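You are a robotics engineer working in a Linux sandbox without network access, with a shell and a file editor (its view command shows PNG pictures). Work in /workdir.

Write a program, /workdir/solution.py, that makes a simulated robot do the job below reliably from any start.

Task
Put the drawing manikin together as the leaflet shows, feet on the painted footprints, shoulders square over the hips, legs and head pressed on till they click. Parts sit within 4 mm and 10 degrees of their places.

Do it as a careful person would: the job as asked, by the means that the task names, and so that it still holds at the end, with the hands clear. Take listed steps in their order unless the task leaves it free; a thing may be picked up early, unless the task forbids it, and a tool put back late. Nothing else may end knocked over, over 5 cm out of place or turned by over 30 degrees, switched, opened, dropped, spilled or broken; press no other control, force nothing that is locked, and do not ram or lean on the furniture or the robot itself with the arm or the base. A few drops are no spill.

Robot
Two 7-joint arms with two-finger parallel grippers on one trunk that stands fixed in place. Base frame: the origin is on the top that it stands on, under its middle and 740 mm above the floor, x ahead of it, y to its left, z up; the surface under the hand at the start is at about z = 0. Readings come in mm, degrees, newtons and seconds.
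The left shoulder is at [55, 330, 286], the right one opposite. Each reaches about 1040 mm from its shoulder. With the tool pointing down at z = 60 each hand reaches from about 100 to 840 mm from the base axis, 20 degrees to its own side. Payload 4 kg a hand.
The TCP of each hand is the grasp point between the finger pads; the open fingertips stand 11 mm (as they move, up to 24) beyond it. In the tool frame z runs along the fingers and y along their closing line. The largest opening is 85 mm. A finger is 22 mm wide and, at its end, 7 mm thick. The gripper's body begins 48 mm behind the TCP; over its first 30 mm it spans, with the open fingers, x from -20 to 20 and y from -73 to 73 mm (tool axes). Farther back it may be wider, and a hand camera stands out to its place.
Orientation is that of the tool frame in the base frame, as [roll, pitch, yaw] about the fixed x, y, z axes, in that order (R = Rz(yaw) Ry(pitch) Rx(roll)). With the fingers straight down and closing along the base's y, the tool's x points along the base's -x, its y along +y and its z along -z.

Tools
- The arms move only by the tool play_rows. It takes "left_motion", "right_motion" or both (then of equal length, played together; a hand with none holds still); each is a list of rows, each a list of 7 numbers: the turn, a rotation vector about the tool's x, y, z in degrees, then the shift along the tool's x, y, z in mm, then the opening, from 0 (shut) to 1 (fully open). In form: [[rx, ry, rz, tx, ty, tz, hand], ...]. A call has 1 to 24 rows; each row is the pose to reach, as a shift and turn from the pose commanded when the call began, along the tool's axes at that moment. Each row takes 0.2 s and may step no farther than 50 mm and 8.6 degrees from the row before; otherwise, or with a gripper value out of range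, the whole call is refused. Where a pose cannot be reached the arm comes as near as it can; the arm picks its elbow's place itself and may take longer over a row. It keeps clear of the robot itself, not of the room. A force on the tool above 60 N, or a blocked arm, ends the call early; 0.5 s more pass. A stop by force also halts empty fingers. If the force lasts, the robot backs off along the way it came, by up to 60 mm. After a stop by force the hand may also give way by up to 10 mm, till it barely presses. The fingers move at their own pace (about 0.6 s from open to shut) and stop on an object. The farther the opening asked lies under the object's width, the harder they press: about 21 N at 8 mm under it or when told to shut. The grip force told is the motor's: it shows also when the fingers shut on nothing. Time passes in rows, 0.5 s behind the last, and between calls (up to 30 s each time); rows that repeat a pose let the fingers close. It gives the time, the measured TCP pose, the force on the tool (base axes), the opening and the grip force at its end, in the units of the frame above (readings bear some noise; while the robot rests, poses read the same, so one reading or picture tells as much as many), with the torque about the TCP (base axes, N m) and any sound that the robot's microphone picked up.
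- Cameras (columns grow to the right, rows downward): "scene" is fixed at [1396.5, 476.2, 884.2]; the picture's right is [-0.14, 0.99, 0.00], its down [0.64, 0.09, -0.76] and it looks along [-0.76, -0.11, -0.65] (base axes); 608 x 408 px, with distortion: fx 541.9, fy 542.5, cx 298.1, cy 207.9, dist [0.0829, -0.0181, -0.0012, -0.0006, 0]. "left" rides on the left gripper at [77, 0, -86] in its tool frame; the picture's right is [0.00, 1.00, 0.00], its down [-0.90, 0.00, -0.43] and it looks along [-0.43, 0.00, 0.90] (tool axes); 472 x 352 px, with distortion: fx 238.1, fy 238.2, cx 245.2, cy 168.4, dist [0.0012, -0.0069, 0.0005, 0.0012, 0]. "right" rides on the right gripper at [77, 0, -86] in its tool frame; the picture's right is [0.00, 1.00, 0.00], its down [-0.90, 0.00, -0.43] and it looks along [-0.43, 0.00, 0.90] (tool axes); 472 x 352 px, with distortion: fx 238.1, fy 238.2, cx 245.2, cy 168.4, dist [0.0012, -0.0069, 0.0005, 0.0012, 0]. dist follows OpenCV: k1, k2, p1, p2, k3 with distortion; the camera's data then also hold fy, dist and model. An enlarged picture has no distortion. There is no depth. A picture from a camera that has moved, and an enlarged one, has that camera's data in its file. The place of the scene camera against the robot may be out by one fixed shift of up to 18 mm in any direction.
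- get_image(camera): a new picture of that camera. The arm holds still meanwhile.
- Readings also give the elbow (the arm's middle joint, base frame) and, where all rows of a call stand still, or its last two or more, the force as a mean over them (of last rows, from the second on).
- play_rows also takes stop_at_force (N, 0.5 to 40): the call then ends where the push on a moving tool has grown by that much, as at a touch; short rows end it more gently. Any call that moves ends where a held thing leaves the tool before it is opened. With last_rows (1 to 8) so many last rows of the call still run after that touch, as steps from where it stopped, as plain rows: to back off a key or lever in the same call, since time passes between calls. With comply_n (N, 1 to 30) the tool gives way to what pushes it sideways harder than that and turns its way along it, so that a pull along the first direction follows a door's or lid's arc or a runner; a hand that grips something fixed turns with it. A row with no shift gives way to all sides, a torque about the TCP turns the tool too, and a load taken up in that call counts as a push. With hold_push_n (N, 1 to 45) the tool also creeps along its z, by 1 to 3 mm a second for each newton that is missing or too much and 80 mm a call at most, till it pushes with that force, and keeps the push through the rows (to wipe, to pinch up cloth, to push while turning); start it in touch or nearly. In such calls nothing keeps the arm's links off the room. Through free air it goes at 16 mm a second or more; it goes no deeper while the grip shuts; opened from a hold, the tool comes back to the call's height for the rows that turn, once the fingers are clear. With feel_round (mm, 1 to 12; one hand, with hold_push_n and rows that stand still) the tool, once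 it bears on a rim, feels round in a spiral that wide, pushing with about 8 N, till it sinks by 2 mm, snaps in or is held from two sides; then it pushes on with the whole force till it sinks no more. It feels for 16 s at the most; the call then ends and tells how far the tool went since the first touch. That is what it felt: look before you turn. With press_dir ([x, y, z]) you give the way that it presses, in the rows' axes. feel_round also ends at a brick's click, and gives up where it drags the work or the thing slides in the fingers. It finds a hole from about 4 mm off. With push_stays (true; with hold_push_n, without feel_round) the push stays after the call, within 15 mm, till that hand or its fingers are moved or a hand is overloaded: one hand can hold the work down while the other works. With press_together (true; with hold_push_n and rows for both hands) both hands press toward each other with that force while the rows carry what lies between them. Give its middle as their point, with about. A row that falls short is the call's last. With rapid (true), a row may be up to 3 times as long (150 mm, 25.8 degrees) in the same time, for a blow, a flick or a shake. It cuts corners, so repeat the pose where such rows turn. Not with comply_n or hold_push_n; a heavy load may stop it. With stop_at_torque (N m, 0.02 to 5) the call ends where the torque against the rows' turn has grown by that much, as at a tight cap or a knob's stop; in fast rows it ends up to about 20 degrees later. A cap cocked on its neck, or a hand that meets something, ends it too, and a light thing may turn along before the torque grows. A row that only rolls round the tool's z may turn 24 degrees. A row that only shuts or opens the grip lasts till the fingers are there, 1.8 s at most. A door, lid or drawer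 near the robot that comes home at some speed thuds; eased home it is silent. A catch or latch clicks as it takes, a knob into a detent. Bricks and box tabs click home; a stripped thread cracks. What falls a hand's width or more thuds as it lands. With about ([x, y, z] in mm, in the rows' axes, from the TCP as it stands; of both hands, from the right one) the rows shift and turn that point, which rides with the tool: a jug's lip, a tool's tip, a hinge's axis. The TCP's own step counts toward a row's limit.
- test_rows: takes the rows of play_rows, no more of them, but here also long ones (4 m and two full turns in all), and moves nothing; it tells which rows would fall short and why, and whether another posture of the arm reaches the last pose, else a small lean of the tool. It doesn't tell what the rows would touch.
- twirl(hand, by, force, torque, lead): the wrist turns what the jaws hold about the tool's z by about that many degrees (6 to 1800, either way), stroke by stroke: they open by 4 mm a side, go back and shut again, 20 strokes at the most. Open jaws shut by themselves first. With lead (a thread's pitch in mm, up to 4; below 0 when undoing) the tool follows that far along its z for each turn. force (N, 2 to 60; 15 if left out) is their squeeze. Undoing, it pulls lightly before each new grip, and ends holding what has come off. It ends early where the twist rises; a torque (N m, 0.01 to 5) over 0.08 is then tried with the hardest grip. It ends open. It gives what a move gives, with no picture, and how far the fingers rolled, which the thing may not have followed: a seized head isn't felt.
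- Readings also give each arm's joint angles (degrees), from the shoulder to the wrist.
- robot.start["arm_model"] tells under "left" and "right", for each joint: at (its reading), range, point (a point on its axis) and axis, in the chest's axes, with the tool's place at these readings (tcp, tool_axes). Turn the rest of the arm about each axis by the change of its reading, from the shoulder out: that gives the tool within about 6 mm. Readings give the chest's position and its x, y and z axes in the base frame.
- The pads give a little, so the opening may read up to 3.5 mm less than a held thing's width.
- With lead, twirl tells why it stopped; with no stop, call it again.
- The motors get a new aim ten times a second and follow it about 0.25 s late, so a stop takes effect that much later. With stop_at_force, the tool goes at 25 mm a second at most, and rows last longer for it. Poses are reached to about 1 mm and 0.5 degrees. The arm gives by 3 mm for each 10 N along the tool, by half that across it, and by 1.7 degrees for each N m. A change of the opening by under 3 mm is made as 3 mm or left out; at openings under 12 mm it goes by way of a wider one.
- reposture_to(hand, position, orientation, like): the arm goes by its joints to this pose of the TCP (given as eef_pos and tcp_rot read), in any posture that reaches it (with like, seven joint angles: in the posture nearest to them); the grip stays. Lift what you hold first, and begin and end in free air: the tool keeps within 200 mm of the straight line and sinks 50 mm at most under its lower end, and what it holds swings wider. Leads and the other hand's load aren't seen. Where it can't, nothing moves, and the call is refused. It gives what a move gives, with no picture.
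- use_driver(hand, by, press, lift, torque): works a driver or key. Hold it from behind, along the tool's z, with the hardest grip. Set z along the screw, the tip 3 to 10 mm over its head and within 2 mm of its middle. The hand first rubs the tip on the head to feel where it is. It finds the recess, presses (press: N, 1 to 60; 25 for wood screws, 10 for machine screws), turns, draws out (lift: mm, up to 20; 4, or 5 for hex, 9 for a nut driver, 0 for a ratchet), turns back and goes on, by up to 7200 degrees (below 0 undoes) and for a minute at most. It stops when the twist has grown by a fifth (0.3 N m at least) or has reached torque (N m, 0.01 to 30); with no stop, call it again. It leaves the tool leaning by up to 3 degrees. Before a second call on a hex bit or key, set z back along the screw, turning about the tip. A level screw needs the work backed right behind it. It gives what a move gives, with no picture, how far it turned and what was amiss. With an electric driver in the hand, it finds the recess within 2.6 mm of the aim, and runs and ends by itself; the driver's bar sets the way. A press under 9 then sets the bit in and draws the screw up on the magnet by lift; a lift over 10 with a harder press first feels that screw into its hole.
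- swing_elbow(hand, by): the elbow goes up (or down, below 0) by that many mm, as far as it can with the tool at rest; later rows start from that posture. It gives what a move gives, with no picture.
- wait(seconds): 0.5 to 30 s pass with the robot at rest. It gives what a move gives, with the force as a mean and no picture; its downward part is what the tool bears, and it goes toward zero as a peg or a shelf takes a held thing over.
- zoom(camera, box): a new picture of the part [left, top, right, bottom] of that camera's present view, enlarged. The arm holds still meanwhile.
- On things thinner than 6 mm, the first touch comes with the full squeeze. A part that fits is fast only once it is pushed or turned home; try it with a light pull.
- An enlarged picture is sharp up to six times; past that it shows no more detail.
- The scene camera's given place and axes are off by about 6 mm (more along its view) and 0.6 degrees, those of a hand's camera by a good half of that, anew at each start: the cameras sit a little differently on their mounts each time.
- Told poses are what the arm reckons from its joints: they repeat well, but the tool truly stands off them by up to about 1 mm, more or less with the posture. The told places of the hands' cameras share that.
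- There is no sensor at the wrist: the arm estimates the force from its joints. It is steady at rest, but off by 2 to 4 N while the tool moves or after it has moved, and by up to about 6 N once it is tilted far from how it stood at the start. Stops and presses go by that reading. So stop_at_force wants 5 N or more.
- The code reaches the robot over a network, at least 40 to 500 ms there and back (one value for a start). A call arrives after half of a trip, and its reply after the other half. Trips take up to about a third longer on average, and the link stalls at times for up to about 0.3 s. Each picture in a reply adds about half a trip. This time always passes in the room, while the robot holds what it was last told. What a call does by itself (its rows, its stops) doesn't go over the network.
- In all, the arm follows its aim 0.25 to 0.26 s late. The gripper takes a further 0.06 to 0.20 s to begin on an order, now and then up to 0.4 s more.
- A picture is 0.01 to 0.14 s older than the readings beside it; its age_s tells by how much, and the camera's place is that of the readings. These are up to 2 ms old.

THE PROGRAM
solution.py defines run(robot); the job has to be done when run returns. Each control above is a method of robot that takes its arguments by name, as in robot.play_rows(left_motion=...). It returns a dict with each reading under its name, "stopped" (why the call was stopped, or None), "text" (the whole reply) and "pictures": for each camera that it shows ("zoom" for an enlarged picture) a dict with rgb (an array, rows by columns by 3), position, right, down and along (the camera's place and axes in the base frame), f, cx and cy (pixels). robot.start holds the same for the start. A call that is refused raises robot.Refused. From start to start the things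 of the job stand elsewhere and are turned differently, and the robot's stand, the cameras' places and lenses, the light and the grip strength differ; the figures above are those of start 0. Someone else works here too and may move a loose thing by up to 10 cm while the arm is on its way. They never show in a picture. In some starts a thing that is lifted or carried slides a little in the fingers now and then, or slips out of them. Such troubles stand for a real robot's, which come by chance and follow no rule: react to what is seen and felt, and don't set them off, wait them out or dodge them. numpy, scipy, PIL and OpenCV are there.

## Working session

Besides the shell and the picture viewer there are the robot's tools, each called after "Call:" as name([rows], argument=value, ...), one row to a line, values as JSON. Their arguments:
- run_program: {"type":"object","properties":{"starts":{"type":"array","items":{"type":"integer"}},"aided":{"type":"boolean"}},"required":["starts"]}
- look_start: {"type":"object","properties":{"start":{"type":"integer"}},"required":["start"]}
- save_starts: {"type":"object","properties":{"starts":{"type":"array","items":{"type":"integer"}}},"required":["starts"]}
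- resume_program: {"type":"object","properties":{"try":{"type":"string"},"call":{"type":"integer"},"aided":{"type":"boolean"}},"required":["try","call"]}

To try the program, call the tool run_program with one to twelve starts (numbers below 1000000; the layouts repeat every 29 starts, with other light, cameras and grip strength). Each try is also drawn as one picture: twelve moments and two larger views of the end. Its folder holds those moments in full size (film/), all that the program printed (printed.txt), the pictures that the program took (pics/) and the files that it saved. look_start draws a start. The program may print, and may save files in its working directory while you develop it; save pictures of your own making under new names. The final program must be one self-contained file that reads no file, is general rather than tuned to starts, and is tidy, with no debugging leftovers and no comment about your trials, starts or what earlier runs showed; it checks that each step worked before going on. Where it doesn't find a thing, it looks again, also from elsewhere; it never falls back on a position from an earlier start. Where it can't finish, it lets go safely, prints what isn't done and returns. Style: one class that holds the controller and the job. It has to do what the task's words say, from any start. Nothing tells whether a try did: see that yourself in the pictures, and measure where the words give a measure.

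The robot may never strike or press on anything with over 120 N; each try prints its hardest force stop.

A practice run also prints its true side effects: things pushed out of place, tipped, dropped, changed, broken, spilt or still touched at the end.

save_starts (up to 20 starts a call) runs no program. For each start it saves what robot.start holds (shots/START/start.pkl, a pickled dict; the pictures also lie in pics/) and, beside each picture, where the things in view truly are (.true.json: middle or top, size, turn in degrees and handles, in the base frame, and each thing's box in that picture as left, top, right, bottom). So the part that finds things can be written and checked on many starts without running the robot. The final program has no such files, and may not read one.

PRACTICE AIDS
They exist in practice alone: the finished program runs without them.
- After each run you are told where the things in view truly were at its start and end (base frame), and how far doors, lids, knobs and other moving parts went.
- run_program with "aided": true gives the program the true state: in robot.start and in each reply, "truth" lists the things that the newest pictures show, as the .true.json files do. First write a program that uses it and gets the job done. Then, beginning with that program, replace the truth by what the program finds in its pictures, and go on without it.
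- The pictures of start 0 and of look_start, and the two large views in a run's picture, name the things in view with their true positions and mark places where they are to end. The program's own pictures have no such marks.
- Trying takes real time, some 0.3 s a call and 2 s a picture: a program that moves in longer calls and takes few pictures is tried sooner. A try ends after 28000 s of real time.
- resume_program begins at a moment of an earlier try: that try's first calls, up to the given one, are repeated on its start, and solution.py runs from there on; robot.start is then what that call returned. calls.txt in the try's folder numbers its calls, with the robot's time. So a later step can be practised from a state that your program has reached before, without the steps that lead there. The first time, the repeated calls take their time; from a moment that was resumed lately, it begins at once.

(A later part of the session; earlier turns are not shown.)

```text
truly, at the start (base frame, mm): manikin hips middle [755.0, -462.0, 41.0], turned -169.0 degrees; waist ball middle [559.0, -480.0, 20.0], turned -110.0 degrees; manikin chest middle [507.0, -114.0, 17.0], turned -16.0 degrees; manikin arm middle [239.0, -229.0, 81.0], turned -45.0 degrees; manikin arm middle [195.0, -185.0, 81.0], turned 135.0 degrees; manikin neck middle [269.0, -299.0, 16.0], turned 159.0 degrees; manikin leg middle [807.0, -639.0, 10.0], turned 133.0 degrees; manikin leg middle [758.0, -671.0, 10.0], turned -50.0 degrees; manikin head middle [339.0, 13.0, 18.0], turned -44.0 degrees; weighted plinth middle [429.0, -349.0, 26.0], turned 135.0 degrees; leaflet middle [311.0, -610.0, 133.0], turned 142.0 degrees; manikin work board middle [450.0, -327.0, 68.0], turned 135.0 degrees
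truly, at the end (base frame, mm): manikin hips middle [755.0, -462.0, 41.0], turned -169.0 degrees; waist ball middle [559.0, -480.0, 20.0], turned -110.0 degrees; manikin chest middle [507.0, -114.0, 17.0], turned -16.0 degrees; manikin arm middle [239.0, -229.0, 81.0], turned -45.0 degrees; manikin arm middle [195.0, -185.0, 81.0], turned 135.0 degrees; manikin neck middle [269.0, -299.0, 16.0], turned 159.0 degrees; manikin leg middle [807.0, -639.0, 10.0], turned 133.0 degrees; manikin leg middle [758.0, -671.0, 10.0], turned -50.0 degrees; manikin head middle [339.0, 13.0, 18.0], turned -44.0 degrees; weighted plinth middle [429.0, -349.0, 26.0], turned 135.0 degrees; manikin work board middle [450.0, -327.0, 68.0], turned 135.0 degrees; leaflet middle [311.0, -610.0, 133.0], turned 142.0 degrees
29.6,   19.8]), [-0.0, -0.0, 1.0], 1.68) 15.6
       identify 16 [147. 107.  16.] ['neck'] -> ('neck', array([144.1, 108.2,  15.9]), [-0.0, -0.0, 1.0], 1.77) 0.1
  75.7 play r 2  [ 518.6 -312.3  302.2] q [-147  -29 -124   80  -24   83   22] F [-1.3  0.4  0.1] w 85.2 0.1 
       identify 18 [ 109. -194.   17.] ['chest'] -> ('chest', array([ 102.7, -183. ,   15.6]), [0.02, -1.0, 0.07], 1.68) 1.6
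       identify 19 [ 316. -162.   19.] ['head'] -> ('head', array([ 315.9, -162. ,   19.6]), [-0.0, 0.0, 1.0], 1.79) 0.3
       identify 20 [-190.   30.   20.] ['ball'] -> ('ball', array([-190. ,   29.6,   19.7]), [-0.0, -0.0, 1.0], 1.76) 0.3
       identify 21 [144. 108.  16.] ['neck'] -> ('neck', array([144.2, 108.1,  16. ]), [0.0, -0.0, 1.0], 1.77) 0.2
  81.5 play r 7  [ 355.8 -151.1  302.3] q [-104  -12 -122  100  -10   74  -16] F [-0.2 -1.2  0.1] w 85.2 0.1 
       identify 23 [ 316. -162.   20.] ['head'] -> ('head', array([ 316.7, -162.6,   19.7]), [-0.0, 0.0, 1.0], 1.82) 0.3
       identify 24 [144. 108.  16.] ['neck'] -> ('neck', array([143. , 107.5,  16. ]), [0.0, -0.0, 1.0], 1.9) 0.2
       identify 25 [-64.   6.  20.] [] -> None 27.8
  97.0 play r 10  [ 588.5 -476.9  304.5] q [-168  -29 -125   82  -37   68   46] F [-1.7 -0.9 -0.4] w 85.2 0.0 
       identify 27 [ 109. -194.   17.] ['chest'] -> ('chest', array([ 101.7, -181.2,   15.1]), [0.04, -1.0, 0.09], 1.78) 0.1
       identify 28 [-190.   30.   20.] ['ball'] -> ('ball', array([-189.6,   31. ,   19.8]), [-0.0, -0.0, 1.0], 1.84) 0.1
       identify 29 [-466.  -26.   20.] [] -> ('leg', array([-476.4,  -24.4,   10.3]), [1.0, -0.01, 0.03], 1.78) 9.9
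       identify 30 [-456.   15.   20.] [] -> ('leg', array([-465.9,   16.7,   10.1]), [-1.0, -0.01, 0.03], 1.79) 13.3
       identify 31 [-315. -122.   20.] [] -> ('hips', array([-315.4, -120.8,   26.2]), [-0.0, -0.0, 1.0], 1.77) 7.3
BOARD [ 446.3 -327. ] 135.0 mounts [(array([ 2.7, -2.8, -2.5]), 0.76), (array([-2. , -0.9, -3.8]), 0.74)]
LOOSE rack [ 212.9 -206.8   72.5] yaw 135 tilt 0
LOOSE arm [ 191.2 -185.2   81.3] yaw 135 tilt 3
LOOSE arm [ 234.5 -228.4   81.3] yaw -45 tilt 3
LOOSE leaflet [ 322.7 -588.7  132.6] yaw 141 tilt 0
LOOSE head [337.2  12.   18.3] yaw -4 tilt 0
LOOSE neck [ 269.2 -301.9   16. ] yaw -7 tilt 0
LOOSE chest [ 504.9 -117.7   15.9] yaw -15 tilt 85
LOOSE ball [ 558.4 -482.9   19.8] yaw 7 tilt 0
LOOSE leg [ 807.3 -642.    10.5] yaw 156 tilt 88
LOOSE leg [ 758.6 -674.4   10.2] yaw -72 tilt 88
LOOSE hips [ 754.7 -464.5   40.8] yaw 12 tilt 0

start 98: the program ran to its end; ended at 136 s after 45 calls; force stops 0; side effects: none; picture: runs/013_start98/film.png
truly, at the start (base frame, mm): manikin hips middle [663.0, -383.0, 41.0], turned 128.0 degrees; waist ball middle [705.0, -680.0, 10.0], turned -148.0 degrees; manikin chest middle [436.0, -151.0, 47.0], turned -60.0 degrees; manikin arm middle [239.0, -229.0, 81.0], turned -45.0 degrees; manikin arm middle [195.0, -185.0, 81.0], turned 135.0 degrees; manikin neck middle [501.0, -226.0, 16.0], turned -158.0 degrees; manikin leg middle [595.0, -347.0, 80.0], turned -102.0 degrees; manikin leg middle [792.0, -652.0, 20.0], turned -135.0 degrees; manikin head middle [284.0, -272.0, 28.0], turned -71.0 degrees; weighted plinth middle [429.0, -349.0, 26.0], turned 135.0 degrees; manikin work board middle [450.0, -327.0, 68.0], turned 135.0 degrees; leaflet middle [275.0, -550.0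, 133.0], turned 134.0 degrees
truly, at the end (base frame, mm): manikin hips middle [663.0, -383.0, 41.0], turned 128.0 degrees; waist ball middle [705.0, -680.0, 10.0], turned -148.0 degrees; manikin chest middle [436.0, -151.0, 47.0], turned -60.0 degrees; manikin arm middle [239.0, -229.0, 81.0], turned -45.0 degrees; manikin arm middle [195.0, -185.0, 81.0], turned 135.0 degrees; manikin neck middle [501.0, -226.0, 16.0], turned -158.0 degrees; manikin leg middle [595.0, -347.0, 80.0], turned -102.0 degrees; manikin leg middle [792.0, -652.0, 20.0], turned -135.0 degrees; weighted plinth middle [429.0, -349.0, 26.0], turned 135.0 degrees; manikin work board middle [450.0, -327.0, 68.0], turned 135.0 degrees; leaflet middle [275.0, -550.0, 133.0], turned 134.0 degrees
10.1  302.6] q [117 -34  79 104  34  85 136] F [ 1.3  0.9 -0.5] w 85.1 0.0 
       identify 20 [-133.  -98.   77.] ['leg'] -> ('leg', array([-132.2,  -97.6,   77.9]), [0.0, 0.0, 1.0], 1.57) 1.1
       identify 21 [ 127. -119.   49.] ['chest'] -> ('chest', array([ 127.2, -118.4,   36.4]), [-0.0, -0.0, 1.0], 1.79) 0.4
       identify 22 [149.  75.  30.] ['head'] -> ('head', array([148.9,  75.1,  29.6]), [-0.0, 0.0, 1.0], 1.82) 0.4
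       identify 23 [  28. -111.   16.] ['neck'] -> ('neck', array([  27.8, -110.9,   16.1]), [-0.0, -0.0, 1.0], 1.8) 0.3
       identify 24 [-443.   65.   10.] ['ball'] -> ('ball', array([-442.1,   65.8,   10. ]), [0.0, -0.0, 1.0], 1.6) 0.3
  85.8 play r 5  [ 328.8 -146.5  306.1] q [154 -35  96  94  19  92 119] F [1.2 0.1 0.5] w 85.1 0.0 
       identify 26 [ 127. -118.   49.] ['chest'] -> ('chest', array([ 126.9, -118.7,   36.8]), [-0.0, -0.0, 1.0], 1.79) 0.5
       identify 27 [149.  75.  30.] ['head'] -> ('head', array([148.7,  75. ,  29.8]), [-0.0, 0.0, 1.0], 1.78) 0.4
       identify 28 [  28. -111.   16.] ['neck'] -> ('neck', array([  27.1, -111. ,   16.2]), [-0.0, -0.0, 1.0], 1.83) 0.4
       identify 29 [178. 111.  20.] [] -> None 13.6
       identify 30 [-73.  40.  20.] [] -> None 0.2
  96.7 play r 10  [ 547.9 -346.   268.3] q [149 -30 122  91  45  74  84] F [-1.3 -0.1  0.8] w 85.1 0.0 
       identify 32 [-132.  -98.   77.] ['leg'] -> ('leg', array([-130.8,  -95.4,   77.9]), [0.0, 0.0, 1.0], 1.54) 8.2
       identify 33 [-442.   66.   10.] ['ball'] -> ('ball', array([-439.7,   69. ,   10. ]), [0.0, -0.0, 1.0], 1.54) 8.4
       identify 34 [-458.  -14.   20.] [] -> ('leg', array([-480.3,  -13. ,   12.3]), [0.01, -1.0, 0.03], 1.67) 12.7
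       identify 35 [-63.   9.  20.] [] -> None 11.1
       identify 36 [-818. -113.   20.] [] -> None 6.3
       identify 37 [-825.    3.   20.] [] -> None 0.0
BOARD [ 443.4 -324.1] 135.0 mounts [(array([ 1.7, -0.3, -2.1]), 0.77), (array([ 5.3,  0. , -4.3]), 0.77)]
LOOSE rack [ 210.1 -203.9   72.5] yaw 135 tilt 0
LOOSE arm [ 188.4 -182.3   81.3] yaw 135 tilt 3
LOOSE arm [ 231.7 -225.5   81.3] yaw -45 tilt 3
LOOSE hips [ 659.3 -382.3   41. ] yaw 127 tilt 0
LOOSE leaflet [ 294.2 -528.3  132.6] yaw 134 tilt 0
LOOSE chest [ 437.6 -150.4   46.3] yaw 120 tilt 0
LOOSE head [ 285.3 -272.    28.4] yaw 3 tilt 0
LOOSE neck [ 502.8 -226.4   16.2] yaw 0 tilt 0
LOOSE leg [ 595.4 -347.4   79.2] yaw -102 tilt 0
LOOSE ball [ 705.6 -683.7   10. ] yaw 5 tilt 0
LOOSE leg [ 793.2 -655.2   20.4] yaw -135 tilt 89

start 99: the program ran to its end; ended at 94 s after 39 calls; force stops 0; side effects: none; picture: runs/013_start99/film.png
truly, at the start (base frame, mm): manikin hips middle [730.0, -605.0, 38.0], turned 98.0 degrees; waist ball middle [464.0, -203.0, 20.0], turned -38.0 degrees; manikin chest middle [461.0, -537.0, 47.0], turned -38.0 degrees; manikin arm middle [239.0, -229.0, 81.0], turned -45.0 degrees; manikin arm middle [195.0, -185.0, 81.0], turned 135.0 degrees; manikin neck middle [321.0, -311.0, 16.0], turned 44.0 degrees; manikin leg middle [846.0, -598.0, 20.0], turned -136.0 degrees; manikin leg middle [631.0, -337.0, 80.0], turned 108.0 degrees; manikin head middle [173.0, -236.0, 28.0], turned 131.0 degrees; leaflet middle [336.0, -608.0, 133.0], turned 134.0 degrees; weighted plinth middle [429.0, -348.0, 26.0], turned 135.0 degrees; manikin work board middle [451.0, -327.0, 68.0], turned 135.0 degrees
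truly, at the end (base frame, mm): manikin hips middle [730.0, -605.0, 38.0], turned 98.0 degrees; waist ball middle [464.0, -203.0, 20.0], turned -38.0 degrees; manikin chest middle [461.0, -537.0, 47.0], turned -38.0 degrees; manikin arm middle [239.0, -229.0, 81.0], turned -45.0 degrees; manikin arm middle [195.0, -185.0, 81.0], turned 135.0 degrees; manikin neck middle [321.0, -311.0, 16.0], turned 44.0 degrees; manikin leg middle [846.0, -598.0, 20.0], turned -136.0 degrees; manikin leg middle [631.0, -337.0, 80.0], turned 108.0 degrees; manikin head middle [173.0, -236.0, 28.0], turned 131.0 degrees; weighted plinth middle [429.0, -348.0, 26.0], turned 135.0 degrees; leaflet middle [336.0, -608.0, 133.0], turned 134.0 degrees; manikin work board middle [451.0, -327.0, 68.0], turned 135.0 degrees
0.4
       identify 15 [103.  79.  16.] ['neck'] -> ('neck', array([103.6,  81.3,  16.1]), [-0.0, -0.0, 1.0], 1.72) 0.2
       identify 16 [-173.  149.   20.] [] -> ('chest', array([-155.4,  142.4,   36.3]), [0.0, 0.0, 1.0], 1.83) 53.5
  70.9 play r 2  [ 404.8 -311.4  303.1] q [-117  -27  -88   99  -28   82 -147] F [-2.   1.3  0. ] w 85.0 0.1 
       identify 18 [-130. -112.   77.] ['leg'] -> ('leg', array([-130.6, -112.6,   77.6]), [-0.0, -0.0, 1.0], 1.6) 0.4
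       identify 19 [ 78. -96.  20.] ['ball'] -> ('ball', array([ 78.2, -96. ,  19.8]), [-0.0, -0.0, 1.0], 1.7) 0.2
       identify 20 [104.  81.  16.] ['neck'] -> ('neck', array([103. ,  81.1,  16.1]), [-0.0, -0.0, 1.0], 1.68) 0.2
       identify 21 [-155.  142.   49.] ['chest'] -> ('chest', array([-156.2,  141.8,   36.3]), [0.0, 0.0, 1.0], 1.88) 0.4
  75.5 play r 5  [ 334.1 -150.7  306.8] q [-107  -37  -94   90  -32  105 -166] F [-0.6 -0.1 -2. ] w 85.0 0.1 
       identify 23 [ 78. -96.  20.] ['ball'] -> ('ball', array([ 77.5, -97.1,  19.8]), [-0.0, -0.0, 1.0], 1.75) 0.3
       identify 24 [103.  81.  16.] ['neck'] -> ('neck', array([102. ,  80. ,  16.1]), [-0.0, 0.0, 1.0], 1.71) 0.2
  80.2 play r 10  [ 568.2 -474.4  300.4] q [-168  -44 -110   64  -41   96 -134] F [-2.5  2.1 -0.5] w 85.0 0.1 
       identify 26 [-131. -113.   77.] ['leg'] -> ('leg', array([-130.6, -111.8,   77.6]), [0.0, 0.0, 1.0], 1.52) 17.2
       identify 27 [-156.  142.   49.] ['chest'] -> ('chest', array([-155.6,  142.7,   35.8]), [0.0, 0.01, 1.0], 1.9) 0.1
       identify 28 [ 77. -97.  20.] ['ball'] -> ('ball', array([ 78.8, -95.8,  19.9]), [-0.0, -0.0, 1.0], 1.7) 0.2
       identify 29 [-451.  -82.   20.] [] -> ('leg', array([-466.6,  -84.7,   11.9]), [0.0, -1.0, 0.0], 1.55) 8.6
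       identify 30 [-385.    0.   20.] [] -> ('hips', array([-385.4,    1. ,   24.6]), [0.36, 0.24, 0.9], 1.79) 22.3
BOARD [ 449.4 -326.4] 135.3 mounts [(array([-2. , -4. ,  4.4]), 0.79), (array([ 1.9, -0.6, -4.7]), 0.76)]
LOOSE rack [ 215.4 -207.5   72.5] yaw 135 tilt 0
LOOSE arm [ 193.6 -185.9   81.3] yaw 135 tilt 3
LOOSE arm [ 237.2 -229.    81.3] yaw -45 tilt 3
LOOSE head [ 171.4 -236.6   28.4] yaw 5 tilt 0
LOOSE leaflet [ 355.3 -590.5  132.6] yaw 134 tilt 0
LOOSE neck [ 320.7 -311.5   16.1] yaw -5 tilt 0
LOOSE leg [ 628.5 -336.    79. ] yaw 110 tilt 0
LOOSE chest [ 459.7 -537.2   45.4] yaw 142 tilt 0
LOOSE ball [ 460.8 -202.9   19.9] yaw 0 tilt 0
LOOSE leg [ 841.6 -595.2   20.1] yaw -136 tilt 90
LOOSE hips [ 727.3 -602.5   37.7] yaw 100 tilt 26

start 100: the program ran to its end; ended at 77 s after 40 calls; force stops 0; side effects: none; picture: runs/013_start100/film.png
truly, at the start (base frame, mm): manikin hips middle [734.0, -610.0, 35.0], turned -147.0 degrees; waist ball middle [478.0, -522.0, 20.0], turned 140.0 degrees; manikin chest middle [515.0, -440.0, 47.0], turned 42.0 degrees; manikin arm middle [239.0, -229.0, 81.0], turned -45.0 degrees; manikin arm middle [195.0, -185.0, 81.0], turned 135.0 degrees; manikin neck middle [593.0, -314.0, 16.0], turned -170.0 degrees; manikin leg middle [552.0, -508.0, 80.0], turned -95.0 degrees; manikin leg middle [828.0, -596.0, 10.0], turned -44.0 degrees; manikin head middle [533.0, -247.0, 28.0], turned 88.0 degrees; weighted plinth middle [429.0, -348.0, 26.0], turned 135.0 degrees; leaflet middle [336.0, -592.0, 133.0], turned 134.0 degrees; manikin work board middle [451.0, -327.0, 68.0], turned 135.0 degrees
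truly, at the end (base frame, mm): manikin hips middle [734.0, -610.0, 35.0], turned -147.0 degrees; waist ball middle [478.0, -522.0, 20.0], turned 140.0 degrees; manikin chest middle [515.0, -440.0, 47.0], turned 42.0 degrees; manikin arm middle [239.0, -229.0, 81.0], turned -45.0 degrees; manikin arm middle [195.0, -185.0, 81.0], turned 135.0 degrees; manikin neck middle [593.0, -314.0, 16.0], turned -170.0 degrees; manikin leg middle [552.0, -508.0, 80.0], turned -95.0 degrees; manikin leg middle [828.0, -596.0, 10.0], turned -44.0 degrees; manikin head middle [533.0, -247.0, 28.0], turned 88.0 degrees; leaflet middle [336.0, -592.0, 133.0], turned 134.0 degrees; weighted plinth middle [429.0, -348.0, 26.0], turned 135.0 degrees; manikin work board middle [451.0, -327.0, 68.0], turned 135.0 degrees
 q [-117  -25  -90  100  -26   81 -149] F [-1.3 -0.4  2. ] w 85.3 0.0 
       identify 18 [-123.   31.   49.] ['chest'] -> ('chest', array([-123.1,   30.1,   36.4]), [-0.0, 0.0, 1.0], 1.85) 0.5
       identify 19 [-155.  114.   20.] ['ball'] -> ('ball', array([-155.2,  113.8,   19.7]), [-0.0, 0.0, 1.0], 1.73) 0.3
       identify 20 [   1. -118.   30.] ['head'] -> ('head', array([   0.9, -119.4,   29.8]), [0.0, -0.0, 1.0], 1.71) 0.3
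       identify 21 [ -89. -113.   16.] ['neck'] -> ('neck', array([ -88.8, -114.2,   16.1]), [-0.0, 0.0, 1.0], 1.77) 0.4
  62.0 play r 5  [ 333.7 -152.2  306.3] q [-107  -36  -96   90  -31  104 -167] F [ 0.5 -0.5  0.1] w 85.3 0.1 
       identify 23 [-155.  114.   20.] ['ball'] -> ('ball', array([-157. ,  115. ,   20.1]), [-0.0, 0.0, 1.0], 1.79) 0.4
       identify 24 [   1. -119.   30.] ['head'] -> ('head', array([  -0.7, -118. ,   29.7]), [0.0, -0.0, 1.0], 1.71) 0.5
  66.3 play r 10  [ 564.3 -479.9  300.3] q [-168  -44 -111   65  -40   95 -133] F [0.5 0.9 1.3] w 85.3 0.0 
       identify 26 [-206.   50.   77.] ['leg'] -> ('leg', array([-204.7,   46.8,   78.5]), [-0.0, -0.0, 1.0], 1.41) 12.0
       identify 27 [-123.   30.   49.] ['chest'] -> ('chest', array([-123.9,   30.1,   37. ]), [-0.0, 0.0, 1.0], 1.75) 0.5
       identify 28 [ -89. -114.   16.] ['neck'] -> ('neck', array([ -89.1, -114.9,   16.2]), [-0.0, -0.0, 1.0], 1.84) 0.5
       identify 29 [-157.  115.   20.] ['ball'] -> ('ball', array([-156.1,  113.9,   19.8]), [-0.0, 0.0, 1.0], 1.81) 0.5
       identify 30 [  -1. -118.   30.] ['head'] -> ('head', array([   1.4, -119.9,   30. ]), [0.0, -0.0, 1.0], 1.67) 0.4
       identify 31 [-435.  -84.   20.] [] -> ('leg', array([-453.3,  -89.5,   10.3]), [-1.0, -0.01, 0.01], 1.59) 10.4
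       identify 32 [-390.   -4.   20.] [] -> ('hips', array([-392.9,   -5. ,   20.7]), [-0.1, 0.41, 0.91], 1.84) 47.1
BOARD [ 447.3 -330. ] 134.6 mounts [(array([ 1.9, -2.4, -5.6]), 0.65), (array([-2.6,  1.4,  0.2]), 0.79)]
LOOSE rack [ 214.8 -208.2   72.5] yaw 135 tilt 0
LOOSE arm [ 193.3 -186.4   81.3] yaw 135 tilt 3
LOOSE arm [ 236.3 -230.    81.3] yaw -45 tilt 3
LOOSE leaflet [ 353.  -571.8  132.6] yaw 135 tilt 0
LOOSE leg [ 549.6 -507.8   79.9] yaw -96 tilt 0
LOOSE chest [ 512.9 -439.3   46.6] yaw 42 tilt 0
LOOSE neck [ 591.6 -312.8   16.2] yaw 0 tilt 0
LOOSE ball [ 475.8 -521.1   19.8] yaw 1 tilt 0
LOOSE head [ 531.6 -244.8   28.6] yaw 3 tilt 0
LOOSE leg [ 824.6 -596.7   10.4] yaw -81 tilt 89
LOOSE hips [ 731.1 -610.7   33.9] yaw 33 tilt 25

start 103: the program ran to its end; ended at 87 s after 27 calls; force stops 0; side effects: none; picture: runs/013_start103/film.png
truly, at the start (base frame, mm): manikin hips middle [467.0, -505.0, 41.0], turned 110.0 degrees; waist ball middle [654.0, -247.0, 10.0], turned -10.0 degrees; manikin chest middle [465.0, -218.0, 47.0], turned -75.0 degrees; manikin arm middle [239.0, -229.0, 81.0], turned -45.0 degrees; manikin arm middle [195.0, -185.0, 81.0], turned 135.0 degrees; manikin neck middle [351.0, -233.0, 16.0], turned 97.0 degrees; manikin leg middle [749.0, -294.0, 20.0], turned -44.0 degrees; manikin leg middle [574.0, -312.0, 80.0], turned 45.0 degrees; manikin head middle [198.0, -120.0, 28.0], turned 57.0 degrees; weighted plinth middle [429.0, -348.0, 26.0], turned 135.0 degrees; leaflet middle [289.0, -606.0, 133.0], turned 131.0 degrees; manikin work board middle [451.0, -327.0, 68.0], turned 135.0 degrees
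truly, at the end (base frame, mm): manikin hips middle [467.0, -505.0, 41.0], turned 110.0 degrees; waist ball middle [654.0, -247.0, 10.0], turned -10.0 degrees; manikin chest middle [465.0, -218.0, 47.0], turned -75.0 degrees; manikin arm middle [239.0, -229.0, 81.0], turned -45.0 degrees; manikin arm middle [195.0, -185.0, 81.0], turned 135.0 degrees; manikin neck middle [351.0, -233.0, 16.0], turned 97.0 degrees; manikin leg middle [749.0, -294.0, 20.0], turned -44.0 degrees; manikin leg middle [574.0, -312.0, 80.0], turned 45.0 degrees; manikin head middle [198.0, -120.0, 28.0], turned 57.0 degrees; weighted plinth middle [429.0, -348.0, 26.0], turned 135.0 degrees; manikin work board middle [451.0, -327.0, 68.0], turned 135.0 degrees; leaflet middle [289.0, -606.0, 133.0], turned 131.0 degrees
', 'arm'] [-4.1  2.1  0.1] [0.  0.  0.9] 0.87
       identify 6 [-161. -155.   20.] [] -> ('leg', array([ -70.8, -100.1,   77.7]), [-0.0, -0.0, 1.0], 1.33) 5.6
       identify 7 [ 50. -98.  20.] [] -> ('chest', array([ 66.6, -89.2,  36.8]), [-0.0, 0.0, 1.0], 1.79) 22.6
       identify 8 [-178. -202.   20.] [] -> ('leg', array([-188.4, -235. ,   12.1]), [-0.01, -1.0, 0.01], 1.58) 26.9
       identify 9 [326.  31.  20.] [] -> ('head', array([324.9,  31.2,  29.9]), [0.0, -0.0, 1.0], 1.69) 27.8
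       identify 10 [-143.  104.   20.] [] -> ('hips', array([-139.9,  113.2,   26.4]), [-0.0, 0.0, 1.0], 1.64) 67.5
       identify 11 [ -78. -195.   20.] [] -> ('ball', array([ -87.9, -202.1,    9.9]), [-0.0, -0.0, 1.0], 1.67) 37.3
       identify 12 [137.   4.  20.] [] -> ('neck', array([136.2,   3. ,  16.1]), [-0.0, 0.0, 1.0], 1.8) 18.9
  76.5 play l 20  [340.1  60.8 317.1] q [58 11 18 92 -4 77 12] F [-2.  -2.   0.1] w 85.2 0.0 
  81.0 play l 19  [400.7 280.5 330. ] q [ 50   6  46  98  -4  78 -93] F [-0.9 -1.6 -0.8] w 85.2 0.0 
  82.6 play r 4  [ 402.5 -315.6  302.1] q [-117  -25  -91  100  -25   81 -149] F [-1.4  0.4  0.7] w 85.2 0.1 
       identify 16 [ -71. -100.   77.] ['leg'] -> ('leg', array([ -69.4, -100.5,   77.8]), [-0.0, -0.0, 1.0], 1.62) 0.9
       identify 17 [ 67. -89.  49.] ['chest'] -> ('chest', array([ 66.7, -89.9,  36.4]), [-0.0, 0.0, 1.0], 1.72) 1.0
       identify 18 [-188. -234.   12.] ['leg'] -> ('leg', array([-187.8, -234.9,   12.2]), [-0.0, -1.0, 0.01], 1.73) 1.1
       identify 19 [-140.  113.   39.] ['hips'] -> ('hips', array([-138.1,  112.3,   26.8]), [-0.0, 0.0, 1.0], 1.72) 0.8
       identify 20 [ -88. -202.   10.] ['ball'] -> ('ball', array([ -87.5, -202.3,    9.8]), [-0.0, -0.0, 1.0], 1.67) 0.7
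       identify 21 [136.   3.  16.] ['neck'] -> ('neck', array([136.6,   2.3,  16.2]), [-0.0, -0.0, 1.0], 1.71) 0.7
BOARD [ 447.6 -329.4] 134.9 mounts [(array([-0.3,  0.1,  7.5]), 0.81), (array([ 0. ,  0.1, -1.4]), 0.76)]
LOOSE rack [ 214.5 -208.6   72.5] yaw 135 tilt 0
LOOSE arm [ 192.9 -186.9   81.3] yaw 135 tilt 3
LOOSE arm [ 236.1 -230.3   81.3] yaw -45 tilt 3
LOOSE head [ 196.3 -121.1   28.5] yaw -5 tilt 0
LOOSE leaflet [ 312.1 -590.2  132.6] yaw 132 tilt 0
LOOSE leg [ 573.5 -313.5   79.3] yaw 45 tilt 0
LOOSE chest [ 464.3 -218.7   45.9] yaw 105 tilt 0
LOOSE leg [ 747.5 -295.9   20.4] yaw -45 tilt 90
LOOSE hips [ 465.4 -506.5   41.3] yaw 110 tilt 0
LOOSE ball [ 652.7 -248.7    9.8] yaw 6 tilt 0
LOOSE neck [ 349.6 -234.1   16.2] yaw 0 tilt 0

start 19: the program ran to its end; ended at 120 s after 44 calls; force stops 0; side effects: none; picture: runs/013_start19/film.png
truly, at the start (base frame, mm): manikin hips middle [756.0, -437.0, 41.0], turned 91.0 degrees; waist ball middle [589.0, -446.0, 20.0], turned -3.0 degrees; manikin chest middle [274.0, -187.0, 47.0], turned 136.0 degrees; manikin arm middle [239.0, -229.0, 81.0], turned -45.0 degrees; manikin arm middle [195.0, -185.0, 81.0], turned 135.0 degrees; manikin neck middle [523.0, -269.0, 16.0], turned 131.0 degrees; manikin leg middle [485.0, -436.0, 80.0], turned 109.0 degrees; manikin leg middle [648.0, -539.0, 80.0], turned 94.0 degrees; manikin head middle [131.0, -197.0, 28.0], turned -137.0 degrees; leaflet middle [282.0, -601.0, 133.0], turned 146.0 degrees; weighted plinth middle [429.0, -348.0, 26.0], turned 135.0 degrees; manikin work board middle [451.0, -327.0, 68.0], turned 135.0 degrees
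truly, at the end (base frame, mm): manikin hips middle [756.0, -437.0, 41.0], turned 91.0 degrees; waist ball middle [589.0, -446.0, 20.0], turned -3.0 degrees; manikin chest middle [274.0, -187.0, 47.0], turned 136.0 degrees; manikin arm middle [195.0, -185.0, 81.0], turned 135.0 degrees; manikin neck middle [523.0, -269.0, 16.0], turned 131.0 degrees; manikin leg middle [485.0, -436.0, 80.0], turned 109.0 degrees; manikin leg middle [648.0, -539.0, 80.0], turned 94.0 degrees; manikin head middle [131.0, -197.0, 28.0], turned -137.0 degrees; weighted plinth middle [429.0, -348.0, 26.0], turned 135.0 degrees; manikin work board middle [451.0, -327.0, 68.0], turned 135.0 degrees; leaflet middle [282.0, -601.0, 133.0], turned 146.0 degrees
.57) 20.8
       identify 19 [-12. -94.  16.] ['neck'] -> ('neck', array([ -5.9, -93.9,  16.1]), [-0.0, -0.0, 1.0], 1.77) 15.5
       identify 20 [-180.  -17.   20.] [] -> ('ball', array([-179.3,  -17.7,   19.8]), [-0.0, -0.0, 1.0], 1.73) 8.9
 103.4 play r 2  [ 406.1 -317.6  302.6] q [-118  -26  -90   99  -26   81 -148] F [ 0.9 -0.4  1.6] w 85.1 0.2 
       identify 22 [-289. -142.   39.] ['hips'] -> ('hips', array([-289.8, -142.8,   26.6]), [-0.0, 0.0, 1.0], 1.78) 0.4
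       identify 23 [-96.  57.  77.] ['leg'] -> ('leg', array([-95.9,  56.6,  78.1]), [-0.0, 0.0, 1.0], 1.61) 1.1
       identify 24 [ -6. -94.  16.] ['neck'] -> ('neck', array([ -6.1, -94. ,  16.1]), [-0.0, -0.0, 1.0], 1.76) 0.3
       identify 25 [-179.  -18.   20.] ['ball'] -> ('ball', array([-179.5,  -17.7,   19.9]), [-0.0, -0.0, 1.0], 1.72) 0.4
 109.1 play r 5  [ 337.  -153.2  306.4] q [-108  -35  -97   90  -31  104 -167] F [-0.1  0.9  0.9] w 85.1 0.1 
       identify 27 [225.  25.  49.] ['chest'] -> ('chest', array([226.5,  25.4,  36.5]), [-0.0, 0.0, 1.0], 1.85) 0.5
       identify 28 [ -6. -94.  16.] ['neck'] -> ('neck', array([ -6.6, -95.7,  16.1]), [-0.0, -0.0, 1.0], 1.77) 0.4
 114.3 play r 10  [ 568.8 -480.9  301.3] q [-169  -44 -112   64  -40   96 -134] F [ 1.3  1.9 -1. ] w 85.1 0.1 
       identify 30 [-290. -143.   39.] ['hips'] -> ('hips', array([-289.5, -142.1,   26.1]), [-0.0, 0.0, 1.0], 1.72) 0.4
       identify 31 [-96.  56.  78.] ['leg'] -> ('leg', array([-95.3,  57.5,  78.1]), [-0.0, 0.0, 1.0], 1.47) 9.8
       identify 32 [-179.  -18.   20.] ['ball'] -> ('ball', array([-178.9,  -16.9,   19.8]), [-0.0, -0.0, 1.0], 1.83) 0.2
       identify 33 [ -7. -96.  16.] ['neck'] -> ('neck', array([ -5.8, -92.9,  16. ]), [-0.0, -0.0, 1.0], 1.86) 0.1
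       identify 34 [-311.   -1.   20.] [] -> ('leg', array([-281.7,   11.5,   78.1]), [-0.0, 0.0, 1.0], 1.52) 4.0
BOARD [ 450.9 -331.4] 134.7 mounts [(array([0.9, 5.1, 5.2]), 0.8), (array([-3.9,  2.5,  3.7]), 0.76)]
LOOSE rack [ 218.2 -209.9   72.5] yaw 135 tilt 0
LOOSE arm [ 196.7 -188.1   81.3] yaw 135 tilt 3
LOOSE arm [ 239.8 -231.6   81.3] yaw -45 tilt 3
LOOSE head [ 131.8 -199.    28.2] yaw 0 tilt 0
LOOSE leaflet [ 297.4 -583.   132.6] yaw 147 tilt 0
LOOSE chest [ 273.5 -188.2   46.1] yaw 137 tilt 0
LOOSE hips [ 755.5 -437.3   40.6] yaw 91 tilt 0
LOOSE leg [ 484.6 -436.8   79.4] yaw 110 tilt 0
LOOSE ball [ 588.7 -446.8   19.8] yaw -4 tilt 0
LOOSE neck [ 521.  -270.2   16. ] yaw -2 tilt 0
LOOSE leg [ 648.9 -539.2   79.4] yaw 94 tilt 0

start 107: the program ran to its end; ended at 123 s after 39 calls; force stops 0; side effects: none; picture: runs/013_start107/film.png
truly, at the start (base frame, mm): manikin hips middle [746.0, -378.0, 35.0], turned -72.0 degrees; waist ball middle [584.0, -336.0, 20.0], turned -70.0 degrees; manikin chest middle [288.0, -312.0, 47.0], turned 64.0 degrees; manikin arm middle [239.0, -229.0, 81.0], turned -45.0 degrees; manikin arm middle [195.0, -185.0, 81.0], turned 135.0 degrees; manikin neck middle [163.0, -144.0, 16.0], turned -179.0 degrees; manikin leg middle [762.0, -537.0, 80.0], turned -127.0 degrees; manikin leg middle [711.0, -486.0, 80.0], turned -173.0 degrees; manikin head middle [331.0, -170.0, 28.0], turned 46.0 degrees; weighted plinth middle [429.0, -348.0, 26.0], turned 135.0 degrees; leaflet middle [310.0, -580.0, 133.0], turned 139.0 degrees; manikin work board middle [451.0, -327.0, 68.0], turned 135.0 degrees
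truly, at the end (base frame, mm): manikin hips middle [746.0, -378.0, 35.0], turned -72.0 degrees; waist ball middle [584.0, -336.0, 20.0], turned -70.0 degrees; manikin chest middle [288.0, -312.0, 47.0], turned 64.0 degrees; manikin arm middle [195.0, -185.0, 81.0], turned 135.0 degrees; manikin neck middle [163.0, -144.0, 16.0], turned -179.0 degrees; manikin leg middle [762.0, -537.0, 80.0], turned -127.0 degrees; manikin leg middle [711.0, -486.0, 80.0], turned -173.0 degrees; manikin head middle [331.0, -170.0, 28.0], turned 46.0 degrees; weighted plinth middle [429.0, -348.0, 26.0], turned 135.0 degrees; leaflet middle [310.0, -580.0, 133.0], turned 139.0 degrees; manikin work board middle [451.0, -327.0, 68.0], turned 135.0 degrees
ad'] -> ('head', array([199.6, -26.7,  30. ]), [0.0, -0.0, 1.0], 1.69) 1.1
       identify 16 [-100.  -90.   20.] ['ball'] -> ('ball', array([-98. , -90.9,  19.8]), [0.0, 0.0, 1.0], 1.72) 0.4
       identify 17 [-239. -168.   20.] [] -> ('hips', array([-244.5, -173.5,   15.9]), [-0.27, 0.96, -0.07], 1.42) 83.3
       identify 18 [-440. -130.   20.] [] -> ('leg', array([-301.6,  -69.2,   78. ]), [-0.0, 0.0, 1.0], 1.63) 24.8
  81.5 play r 2  [ 406.6 -315.4  302.5] q [-118  -29  -87   99  -29   84 -144] F [-1.3  0.2  0. ] w 85.3 0.1 
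       identify 20 [200. -27.  30.] ['head'] -> ('head', array([199.2, -27. ,  29.9]), [0.0, -0.0, 1.0], 1.7) 1.4
       identify 21 [-98. -91.  20.] ['ball'] -> ('ball', array([-98.6, -91.4,  20. ]), [0.0, 0.0, 1.0], 1.8) 0.6
       identify 22 [-253. -183.   15.] ['hips'] -> ('hips', array([-245.1, -174. ,   15.9]), [-0.32, 0.95, -0.01], 1.48) 71.0
 101.7 play r 5  [ 338.6 -150.4  305.7] q [-107  -39  -92   90  -34  106 -164] F [-1.9  0.1 -0.1] w 85.3 0.1 
       identify 24 [334.  77.  16.] ['neck'] -> ('neck', array([334.2,  76.1,  16.1]), [0.0, -0.0, 1.0], 1.74) 0.5
       identify 25 [128. 104.  49.] ['chest'] -> ('chest', array([126.6, 104.2,  36.8]), [0.0, -0.0, 1.0], 1.87) 0.6
       identify 26 [199. -27.  30.] ['head'] -> ('head', array([197.9, -26.4,  29.7]), [0.0, -0.0, 1.0], 1.75) 0.5
 106.7 play r 10  [ 567.1 -480.3  299.3] q [-168  -45 -108   64  -43   97 -133] F [-0.6  1.1  0.5] w 85.3 0.1 
       identify 28 [-99. -91.  20.] ['ball'] -> ('ball', array([-97.1, -91.6,  20.1]), [0.0, 0.0, 1.0], 1.74) 0.4
       identify 29 [-253. -184.   16.] ['hips'] -> ('hips', array([-241.1, -175.2,   14.8]), [0.01, 0.99, -0.11], 1.49) 50.2
       identify 30 [-420. -108.   20.] [] -> ('leg', array([-374.4,  -78.5,   77.6]), [-0.0, -0.0, 1.0], 1.63) 29.4
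BOARD [ 451.  -329.2] 134.3 mounts [(array([1. , 1. , 3.1]), 0.8), (array([-1.9,  0.5,  3.7]), 0.78)]
LOOSE rack [ 219.1 -206.2   72.5] yaw 134 tilt 0
LOOSE arm [ 197.7 -184.3   81.3] yaw 134 tilt 3
LOOSE arm [ 240.5 -228.1   81.3] yaw -46 tilt 3
LOOSE head [ 709.8 -481.9   22.9] yaw 177 tilt 80
LOOSE leg [ 704.  -500.6   79.4] yaw -61 tilt 0
LOOSE leaflet [ 324.5 -557.2  132.6] yaw 138 tilt 0
LOOSE neck [ 163.1 -143.2   16.1] yaw -1 tilt 0
LOOSE chest [ 288.  -311.4   46.3] yaw 63 tilt 0
LOOSE head [ 331.6 -169.1   28.4] yaw 6 tilt 0
LOOSE ball [ 584.3 -334.7   20.1] yaw 3 tilt 0
LOOSE hips [ 757.8 -373.    13.2] yaw 116 tilt 96
LOOSE leg [ 762.2 -537.3   79. ] yaw -128 tilt 0

start 110: the program ran to its end; ended at 111 s after 39 calls; force stops 0; side effects: none; picture: runs/013_start110/film.png
truly, at the start (base frame, mm): manikin hips middle [339.0, 208.0, 41.0], turned 48.0 degrees; waist ball middle [378.0, 98.0, 20.0], turned -114.0 degrees; manikin chest middle [262.0, 185.0, 47.0], turned -53.0 degrees; manikin arm middle [549.0, 539.0, 81.0], turned -135.0 degrees; manikin arm middle [592.0, 583.0, 81.0], turned 45.0 degrees; manikin neck middle [627.0, 562.0, 16.0], turned 119.0 degrees; manikin leg middle [201.0, -68.0, 10.0], turned 49.0 degrees; manikin leg middle [172.0, 90.0, 80.0], turned -85.0 degrees; manikin head middle [592.0, 236.0, 18.0], turned -152.0 degrees; weighted plinth middle [429.0, 349.0, 26.0], turned 45.0 degrees; manikin work board middle [450.0, 327.0, 68.0], turned 45.0 degrees; leaflet middle [276.0, 587.0, 133.0], turned 36.0 degrees
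truly, at the end (base frame, mm): manikin hips middle [339.0, 208.0, 41.0], turned 48.0 degrees; waist ball middle [378.0, 98.0, 20.0], turned -114.0 degrees; manikin chest middle [262.0, 185.0, 47.0], turned -53.0 degrees; manikin arm middle [549.0, 539.0, 81.0], turned -135.0 degrees; manikin arm middle [592.0, 583.0, 81.0], turned 45.0 degrees; manikin neck middle [627.0, 562.0, 16.0], turned 119.0 degrees; manikin leg middle [201.0, -68.0, 10.0], turned 49.0 degrees; manikin leg middle [172.0, 90.0, 80.0], turned -85.0 degrees; manikin head middle [592.0, 236.0, 18.0], turned -152.0 degrees; manikin work board middle [450.0, 327.0, 68.0], turned 45.0 degrees; weighted plinth middle [429.0, 349.0, 26.0], turned 45.0 degrees; leaflet middle [276.0, 587.0, 133.0], turned 36.0 degrees
5.2 0.0 
       identify 15 [-162.   -6.   39.] ['hips'] -> ('hips', array([-161.8,   -5. ,   26.4]), [-0.0, -0.0, 1.0], 1.74) 0.8
       identify 16 [-212. -111.   23.] ['ball'] -> ('ball', array([-210.2, -109.2,   23.3]), [0.5, 0.38, 0.78], 1.61) 6.9
       identify 17 [  36. -166.   20.] ['head'] -> ('head', array([  38.1, -162.9,   19.5]), [0.0, 0.0, 1.0], 1.77) 0.7
  84.9 play l 2  [406.1 312.5 303.4] q [-119  -37  -78   99  -36   90 -136] F [-0.3  0.1  0.1] w 85.2 0.0 
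       identify 19 [-162.   -5.   39.] ['hips'] -> ('hips', array([-161.5,   -4.9,   26.4]), [-0.0, -0.0, 1.0], 1.74) 0.5
       identify 20 [-210. -109.   23.] ['ball'] -> ('ball', array([-209.9, -109.3,   23.2]), [0.46, 0.37, 0.81], 1.58) 2.8
       identify 21 [  38. -163.   19.] ['head'] -> ('head', array([  38.4, -163.2,   19.6]), [0.0, 0.0, 1.0], 1.73) 2.3
  90.5 play l 5  [335.7 149.3 306. ] q [-107  -46  -82   90  -38  112 -155] F [-0.6  1.2  0.7] w 85.2 0.2 
       identify 23 [-456.  -95.   10.] ['leg'] -> ('leg', array([-452.7,  -95. ,   10. ]), [1.0, -0.02, 0.01], 1.78) 3.1
       identify 24 [-358.   25.   77.] ['leg'] -> ('leg', array([-356.8,   24.1,   78.5]), [-0.0, 0.0, 1.0], 1.42) 20.2
       identify 25 [-233.   33.   49.] ['chest'] -> ('chest', array([-232.6,   34.1,   36.7]), [-0.0, 0.0, 1.0], 1.79) 0.6
       identify 26 [-161.   -5.   39.] ['hips'] -> ('hips', array([-160.8,   -4.4,   26.2]), [0.0, 0.0, 1.0], 1.56) 0.5
       identify 27 [-210. -109.   23.] ['ball'] -> ('ball', array([-210.2, -109.9,   19.8]), [-0.0, 0.0, 1.0], 1.79) 23.5
 109.9 play l 10  [569.7 474.2 301.7] q [-166  -49 -100   64  -49  100 -130] F [-0.6 -0.5  0.5] w 85.2 0.0 
       identify 29 [  38. -163.   20.] ['head'] -> ('head', array([  37.6, -163.3,   19.7]), [0.0, -0.0, 1.0], 1.77) 0.4
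       identify 30 [291.  45.  20.] [] -> ('neck', array([292.8,  45.1,  16.1]), [-0.0, -0.0, 1.0], 1.78) 13.4
BOARD [451.  325.8] 44.8 mounts [(array([ 4.1, -5.5, -7. ]), 0.7), (array([-1.4,  3.8, -1.2]), 0.75)]
LOOSE rack [572.2 558.6  72.5] yaw 45 tilt 0
LOOSE arm [593.9 580.2  81.3] yaw 45 tilt 3
LOOSE arm [550.4 537.1  81.3] yaw -135 tilt 3
LOOSE leaflet [290.5 561.5 132.6] yaw 36 tilt 0
LOOSE leg [201.9 -66.9  10.2] yaw 119 tilt 89
LOOSE leg [172.6  90.9  79.8] yaw -85 tilt 0
LOOSE chest [261.9 186.2  46.3] yaw 127 tilt 0
LOOSE hips [340.  209.3  40.8] yaw 48 tilt 0
LOOSE ball [379.3  99.7  19.8] yaw 84 tilt 0
LOOSE head [592.8 236.4  18.3] yaw 5 tilt 0
LOOSE neck [627.1 564.   16.1] yaw -5 tilt 0

start 76: the program ran to its end; ended at 109 s after 41 calls; force stops 0; side effects: none; picture: runs/013_start76/film.png
truly, at the start (base frame, mm): manikin hips middle [566.0, -653.0, 41.0], turned -128.0 degrees; waist ball middle [542.0, -520.0, 20.0], turned -177.0 degrees; manikin chest middle [553.0, -252.0, 47.0], turned -32.0 degrees; manikin arm middle [239.0, -229.0, 81.0], turned -45.0 degrees; manikin arm middle [195.0, -185.0, 81.0], turned 135.0 degrees; manikin neck middle [321.0, -208.0, 16.0], turned -146.0 degrees; manikin leg middle [725.0, -446.0, 80.0], turned -69.0 degrees; manikin leg middle [484.0, -463.0, 80.0], turned 111.0 degrees; manikin head middle [192.0, -83.0, 28.0], turned 135.0 degrees; weighted plinth middle [429.0, -349.0, 26.0], turned 135.0 degrees; manikin work board middle [450.0, -327.0, 68.0], turned 135.0 degrees; leaflet middle [257.0, -573.0, 133.0], turned 132.0 degrees
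truly, at the end (base frame, mm): manikin hips middle [566.0, -653.0, 41.0], turned -128.0 degrees; waist ball middle [542.0, -520.0, 20.0], turned -177.0 degrees; manikin chest middle [553.0, -252.0, 47.0], turned -32.0 degrees; manikin arm middle [239.0, -229.0, 81.0], turned -45.0 degrees; manikin arm middle [195.0, -185.0, 81.0], turned 135.0 degrees; manikin neck middle [321.0, -208.0, 16.0], turned -146.0 degrees; manikin leg middle [725.0, -446.0, 80.0], turned -69.0 degrees; manikin leg middle [484.0, -463.0, 80.0], turned 111.0 degrees; manikin head middle [192.0, -83.0, 28.0], turned 135.0 degrees; manikin work board middle [450.0, -327.0, 68.0], turned 135.0 degrees; weighted plinth middle [429.0, -349.0, 26.0], turned 135.0 degrees
y([175.5,   5.8,  16.2]), [-0.0, 0.0, 1.0], 1.83) 14.5
       identify 16 [-205.   66.   20.] [] -> ('ball', array([-197.9,   71. ,   23.6]), [0.65, 0.43, 0.62], 1.61) 46.9
  64.7 play l 20  [341.1  50.5 300.9] q [ 87   8  47 102  -5  64  13] F [-1.1 -1.9  0.1] w 85.2 0.1 
  69.3 play l 19  [399.6 280.  329.5] q [ 74  10  78  99 -10  79 -84] F [-1.1 -1.1  0.2] w 85.2 0.0 
  70.9 play r 4  [ 403.7 -315.9  301.8] q [117 -33  82 103  33  84 139] F [-1.1 -1.5 -0.4] w 85.2 0.0 
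       identify 20 [-120.   80.   77.] ['leg'] -> ('leg', array([-117.7,   76. ,   78.2]), [0.0, -0.0, 1.0], 1.54) 21.6
       identify 21 [ -20. -127.   50.] ['chest'] -> ('chest', array([ -17.2, -129. ,   36.8]), [-0.0, 0.0, 1.0], 1.8) 0.8
       identify 22 [175.   6.  16.] ['neck'] -> ('neck', array([177. ,   5.9,  16.2]), [-0.0, -0.0, 1.0], 1.7) 0.5
       identify 23 [-318.  145.   20.] [] -> ('hips', array([-314.2,  143.2,   26.6]), [0.0, 0.0, 1.0], 1.76) 82.1
  98.5 play r 2  [ 404.8 -315.8  302.8] q [117 -33  82 103  33  84 139] F [-0.2 -2.3  2.2] w 85.2 0.1 
       identify 25 [-118.   76.   78.] ['leg'] -> ('leg', array([-117.6,   76. ,   78. ]), [-0.0, -0.0, 1.0], 1.54) 15.3
       identify 26 [ -17. -129.   49.] ['chest'] -> ('chest', array([ -17.3, -129.1,   36.6]), [-0.0, 0.0, 1.0], 1.79) 0.4
       identify 27 [177.   6.  16.] ['neck'] -> ('neck', array([176.8,   5.8,  16.2]), [-0.0, -0.0, 1.0], 1.72) 0.2
       identify 28 [-314.  143.   39.] ['hips'] -> ('hips', array([-314.3,  143.1,   26.7]), [0.0, 0.0, 1.0], 1.82) 0.5
 107.2 play r 5  [ 335.2 -152.4  306.4] q [154 -34  98  93  19  92 122] F [-1.7  0.   0.8] w 85.2 0.0 
       identify 30 [177.   6.  16.] ['neck'] -> ('neck', array([176.5,   5.6,  16.1]), [-0.0, -0.0, 1.0], 1.64) 0.4
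       identify 31 [360.  11.  20.] [] -> ('head', array([357. ,  10.2,  29.8]), [0.0, -0.0, 1.0], 1.75) 31.5
BOARD [ 449.1 -330.1] 134.6 mounts [(array([-3.6,  0.3, -1. ]), 0.78), (array([ 4.9, -3.2, -8. ]), 0.71)]
LOOSE rack [ 216.5 -208.3   72.5] yaw 135 tilt 0
LOOSE arm [ 195.  -186.5   81.3] yaw 135 tilt 3
LOOSE arm [ 238.  -230.1   81.3] yaw -45 tilt 3
LOOSE leg [ 729.7 -455.2   79.2] yaw -69 tilt 0
LOOSE ball [ 537.5 -520.8   23.6] yaw 1 tilt 51
LOOSE leg [ 485.2 -464.4   79.4] yaw 110 tilt 0
LOOSE chest [ 553.1 -251.8   46.1] yaw 148 tilt 0
LOOSE hips [ 568.  -654.3   41.3] yaw 51 tilt 0
LOOSE leaflet [ 275.2 -556.7  132.6] yaw 132 tilt 0
LOOSE neck [ 321.1 -208.3   16.1] yaw -2 tilt 0
LOOSE head [191.1 -83.1  28.4] yaw -6 tilt 0
```

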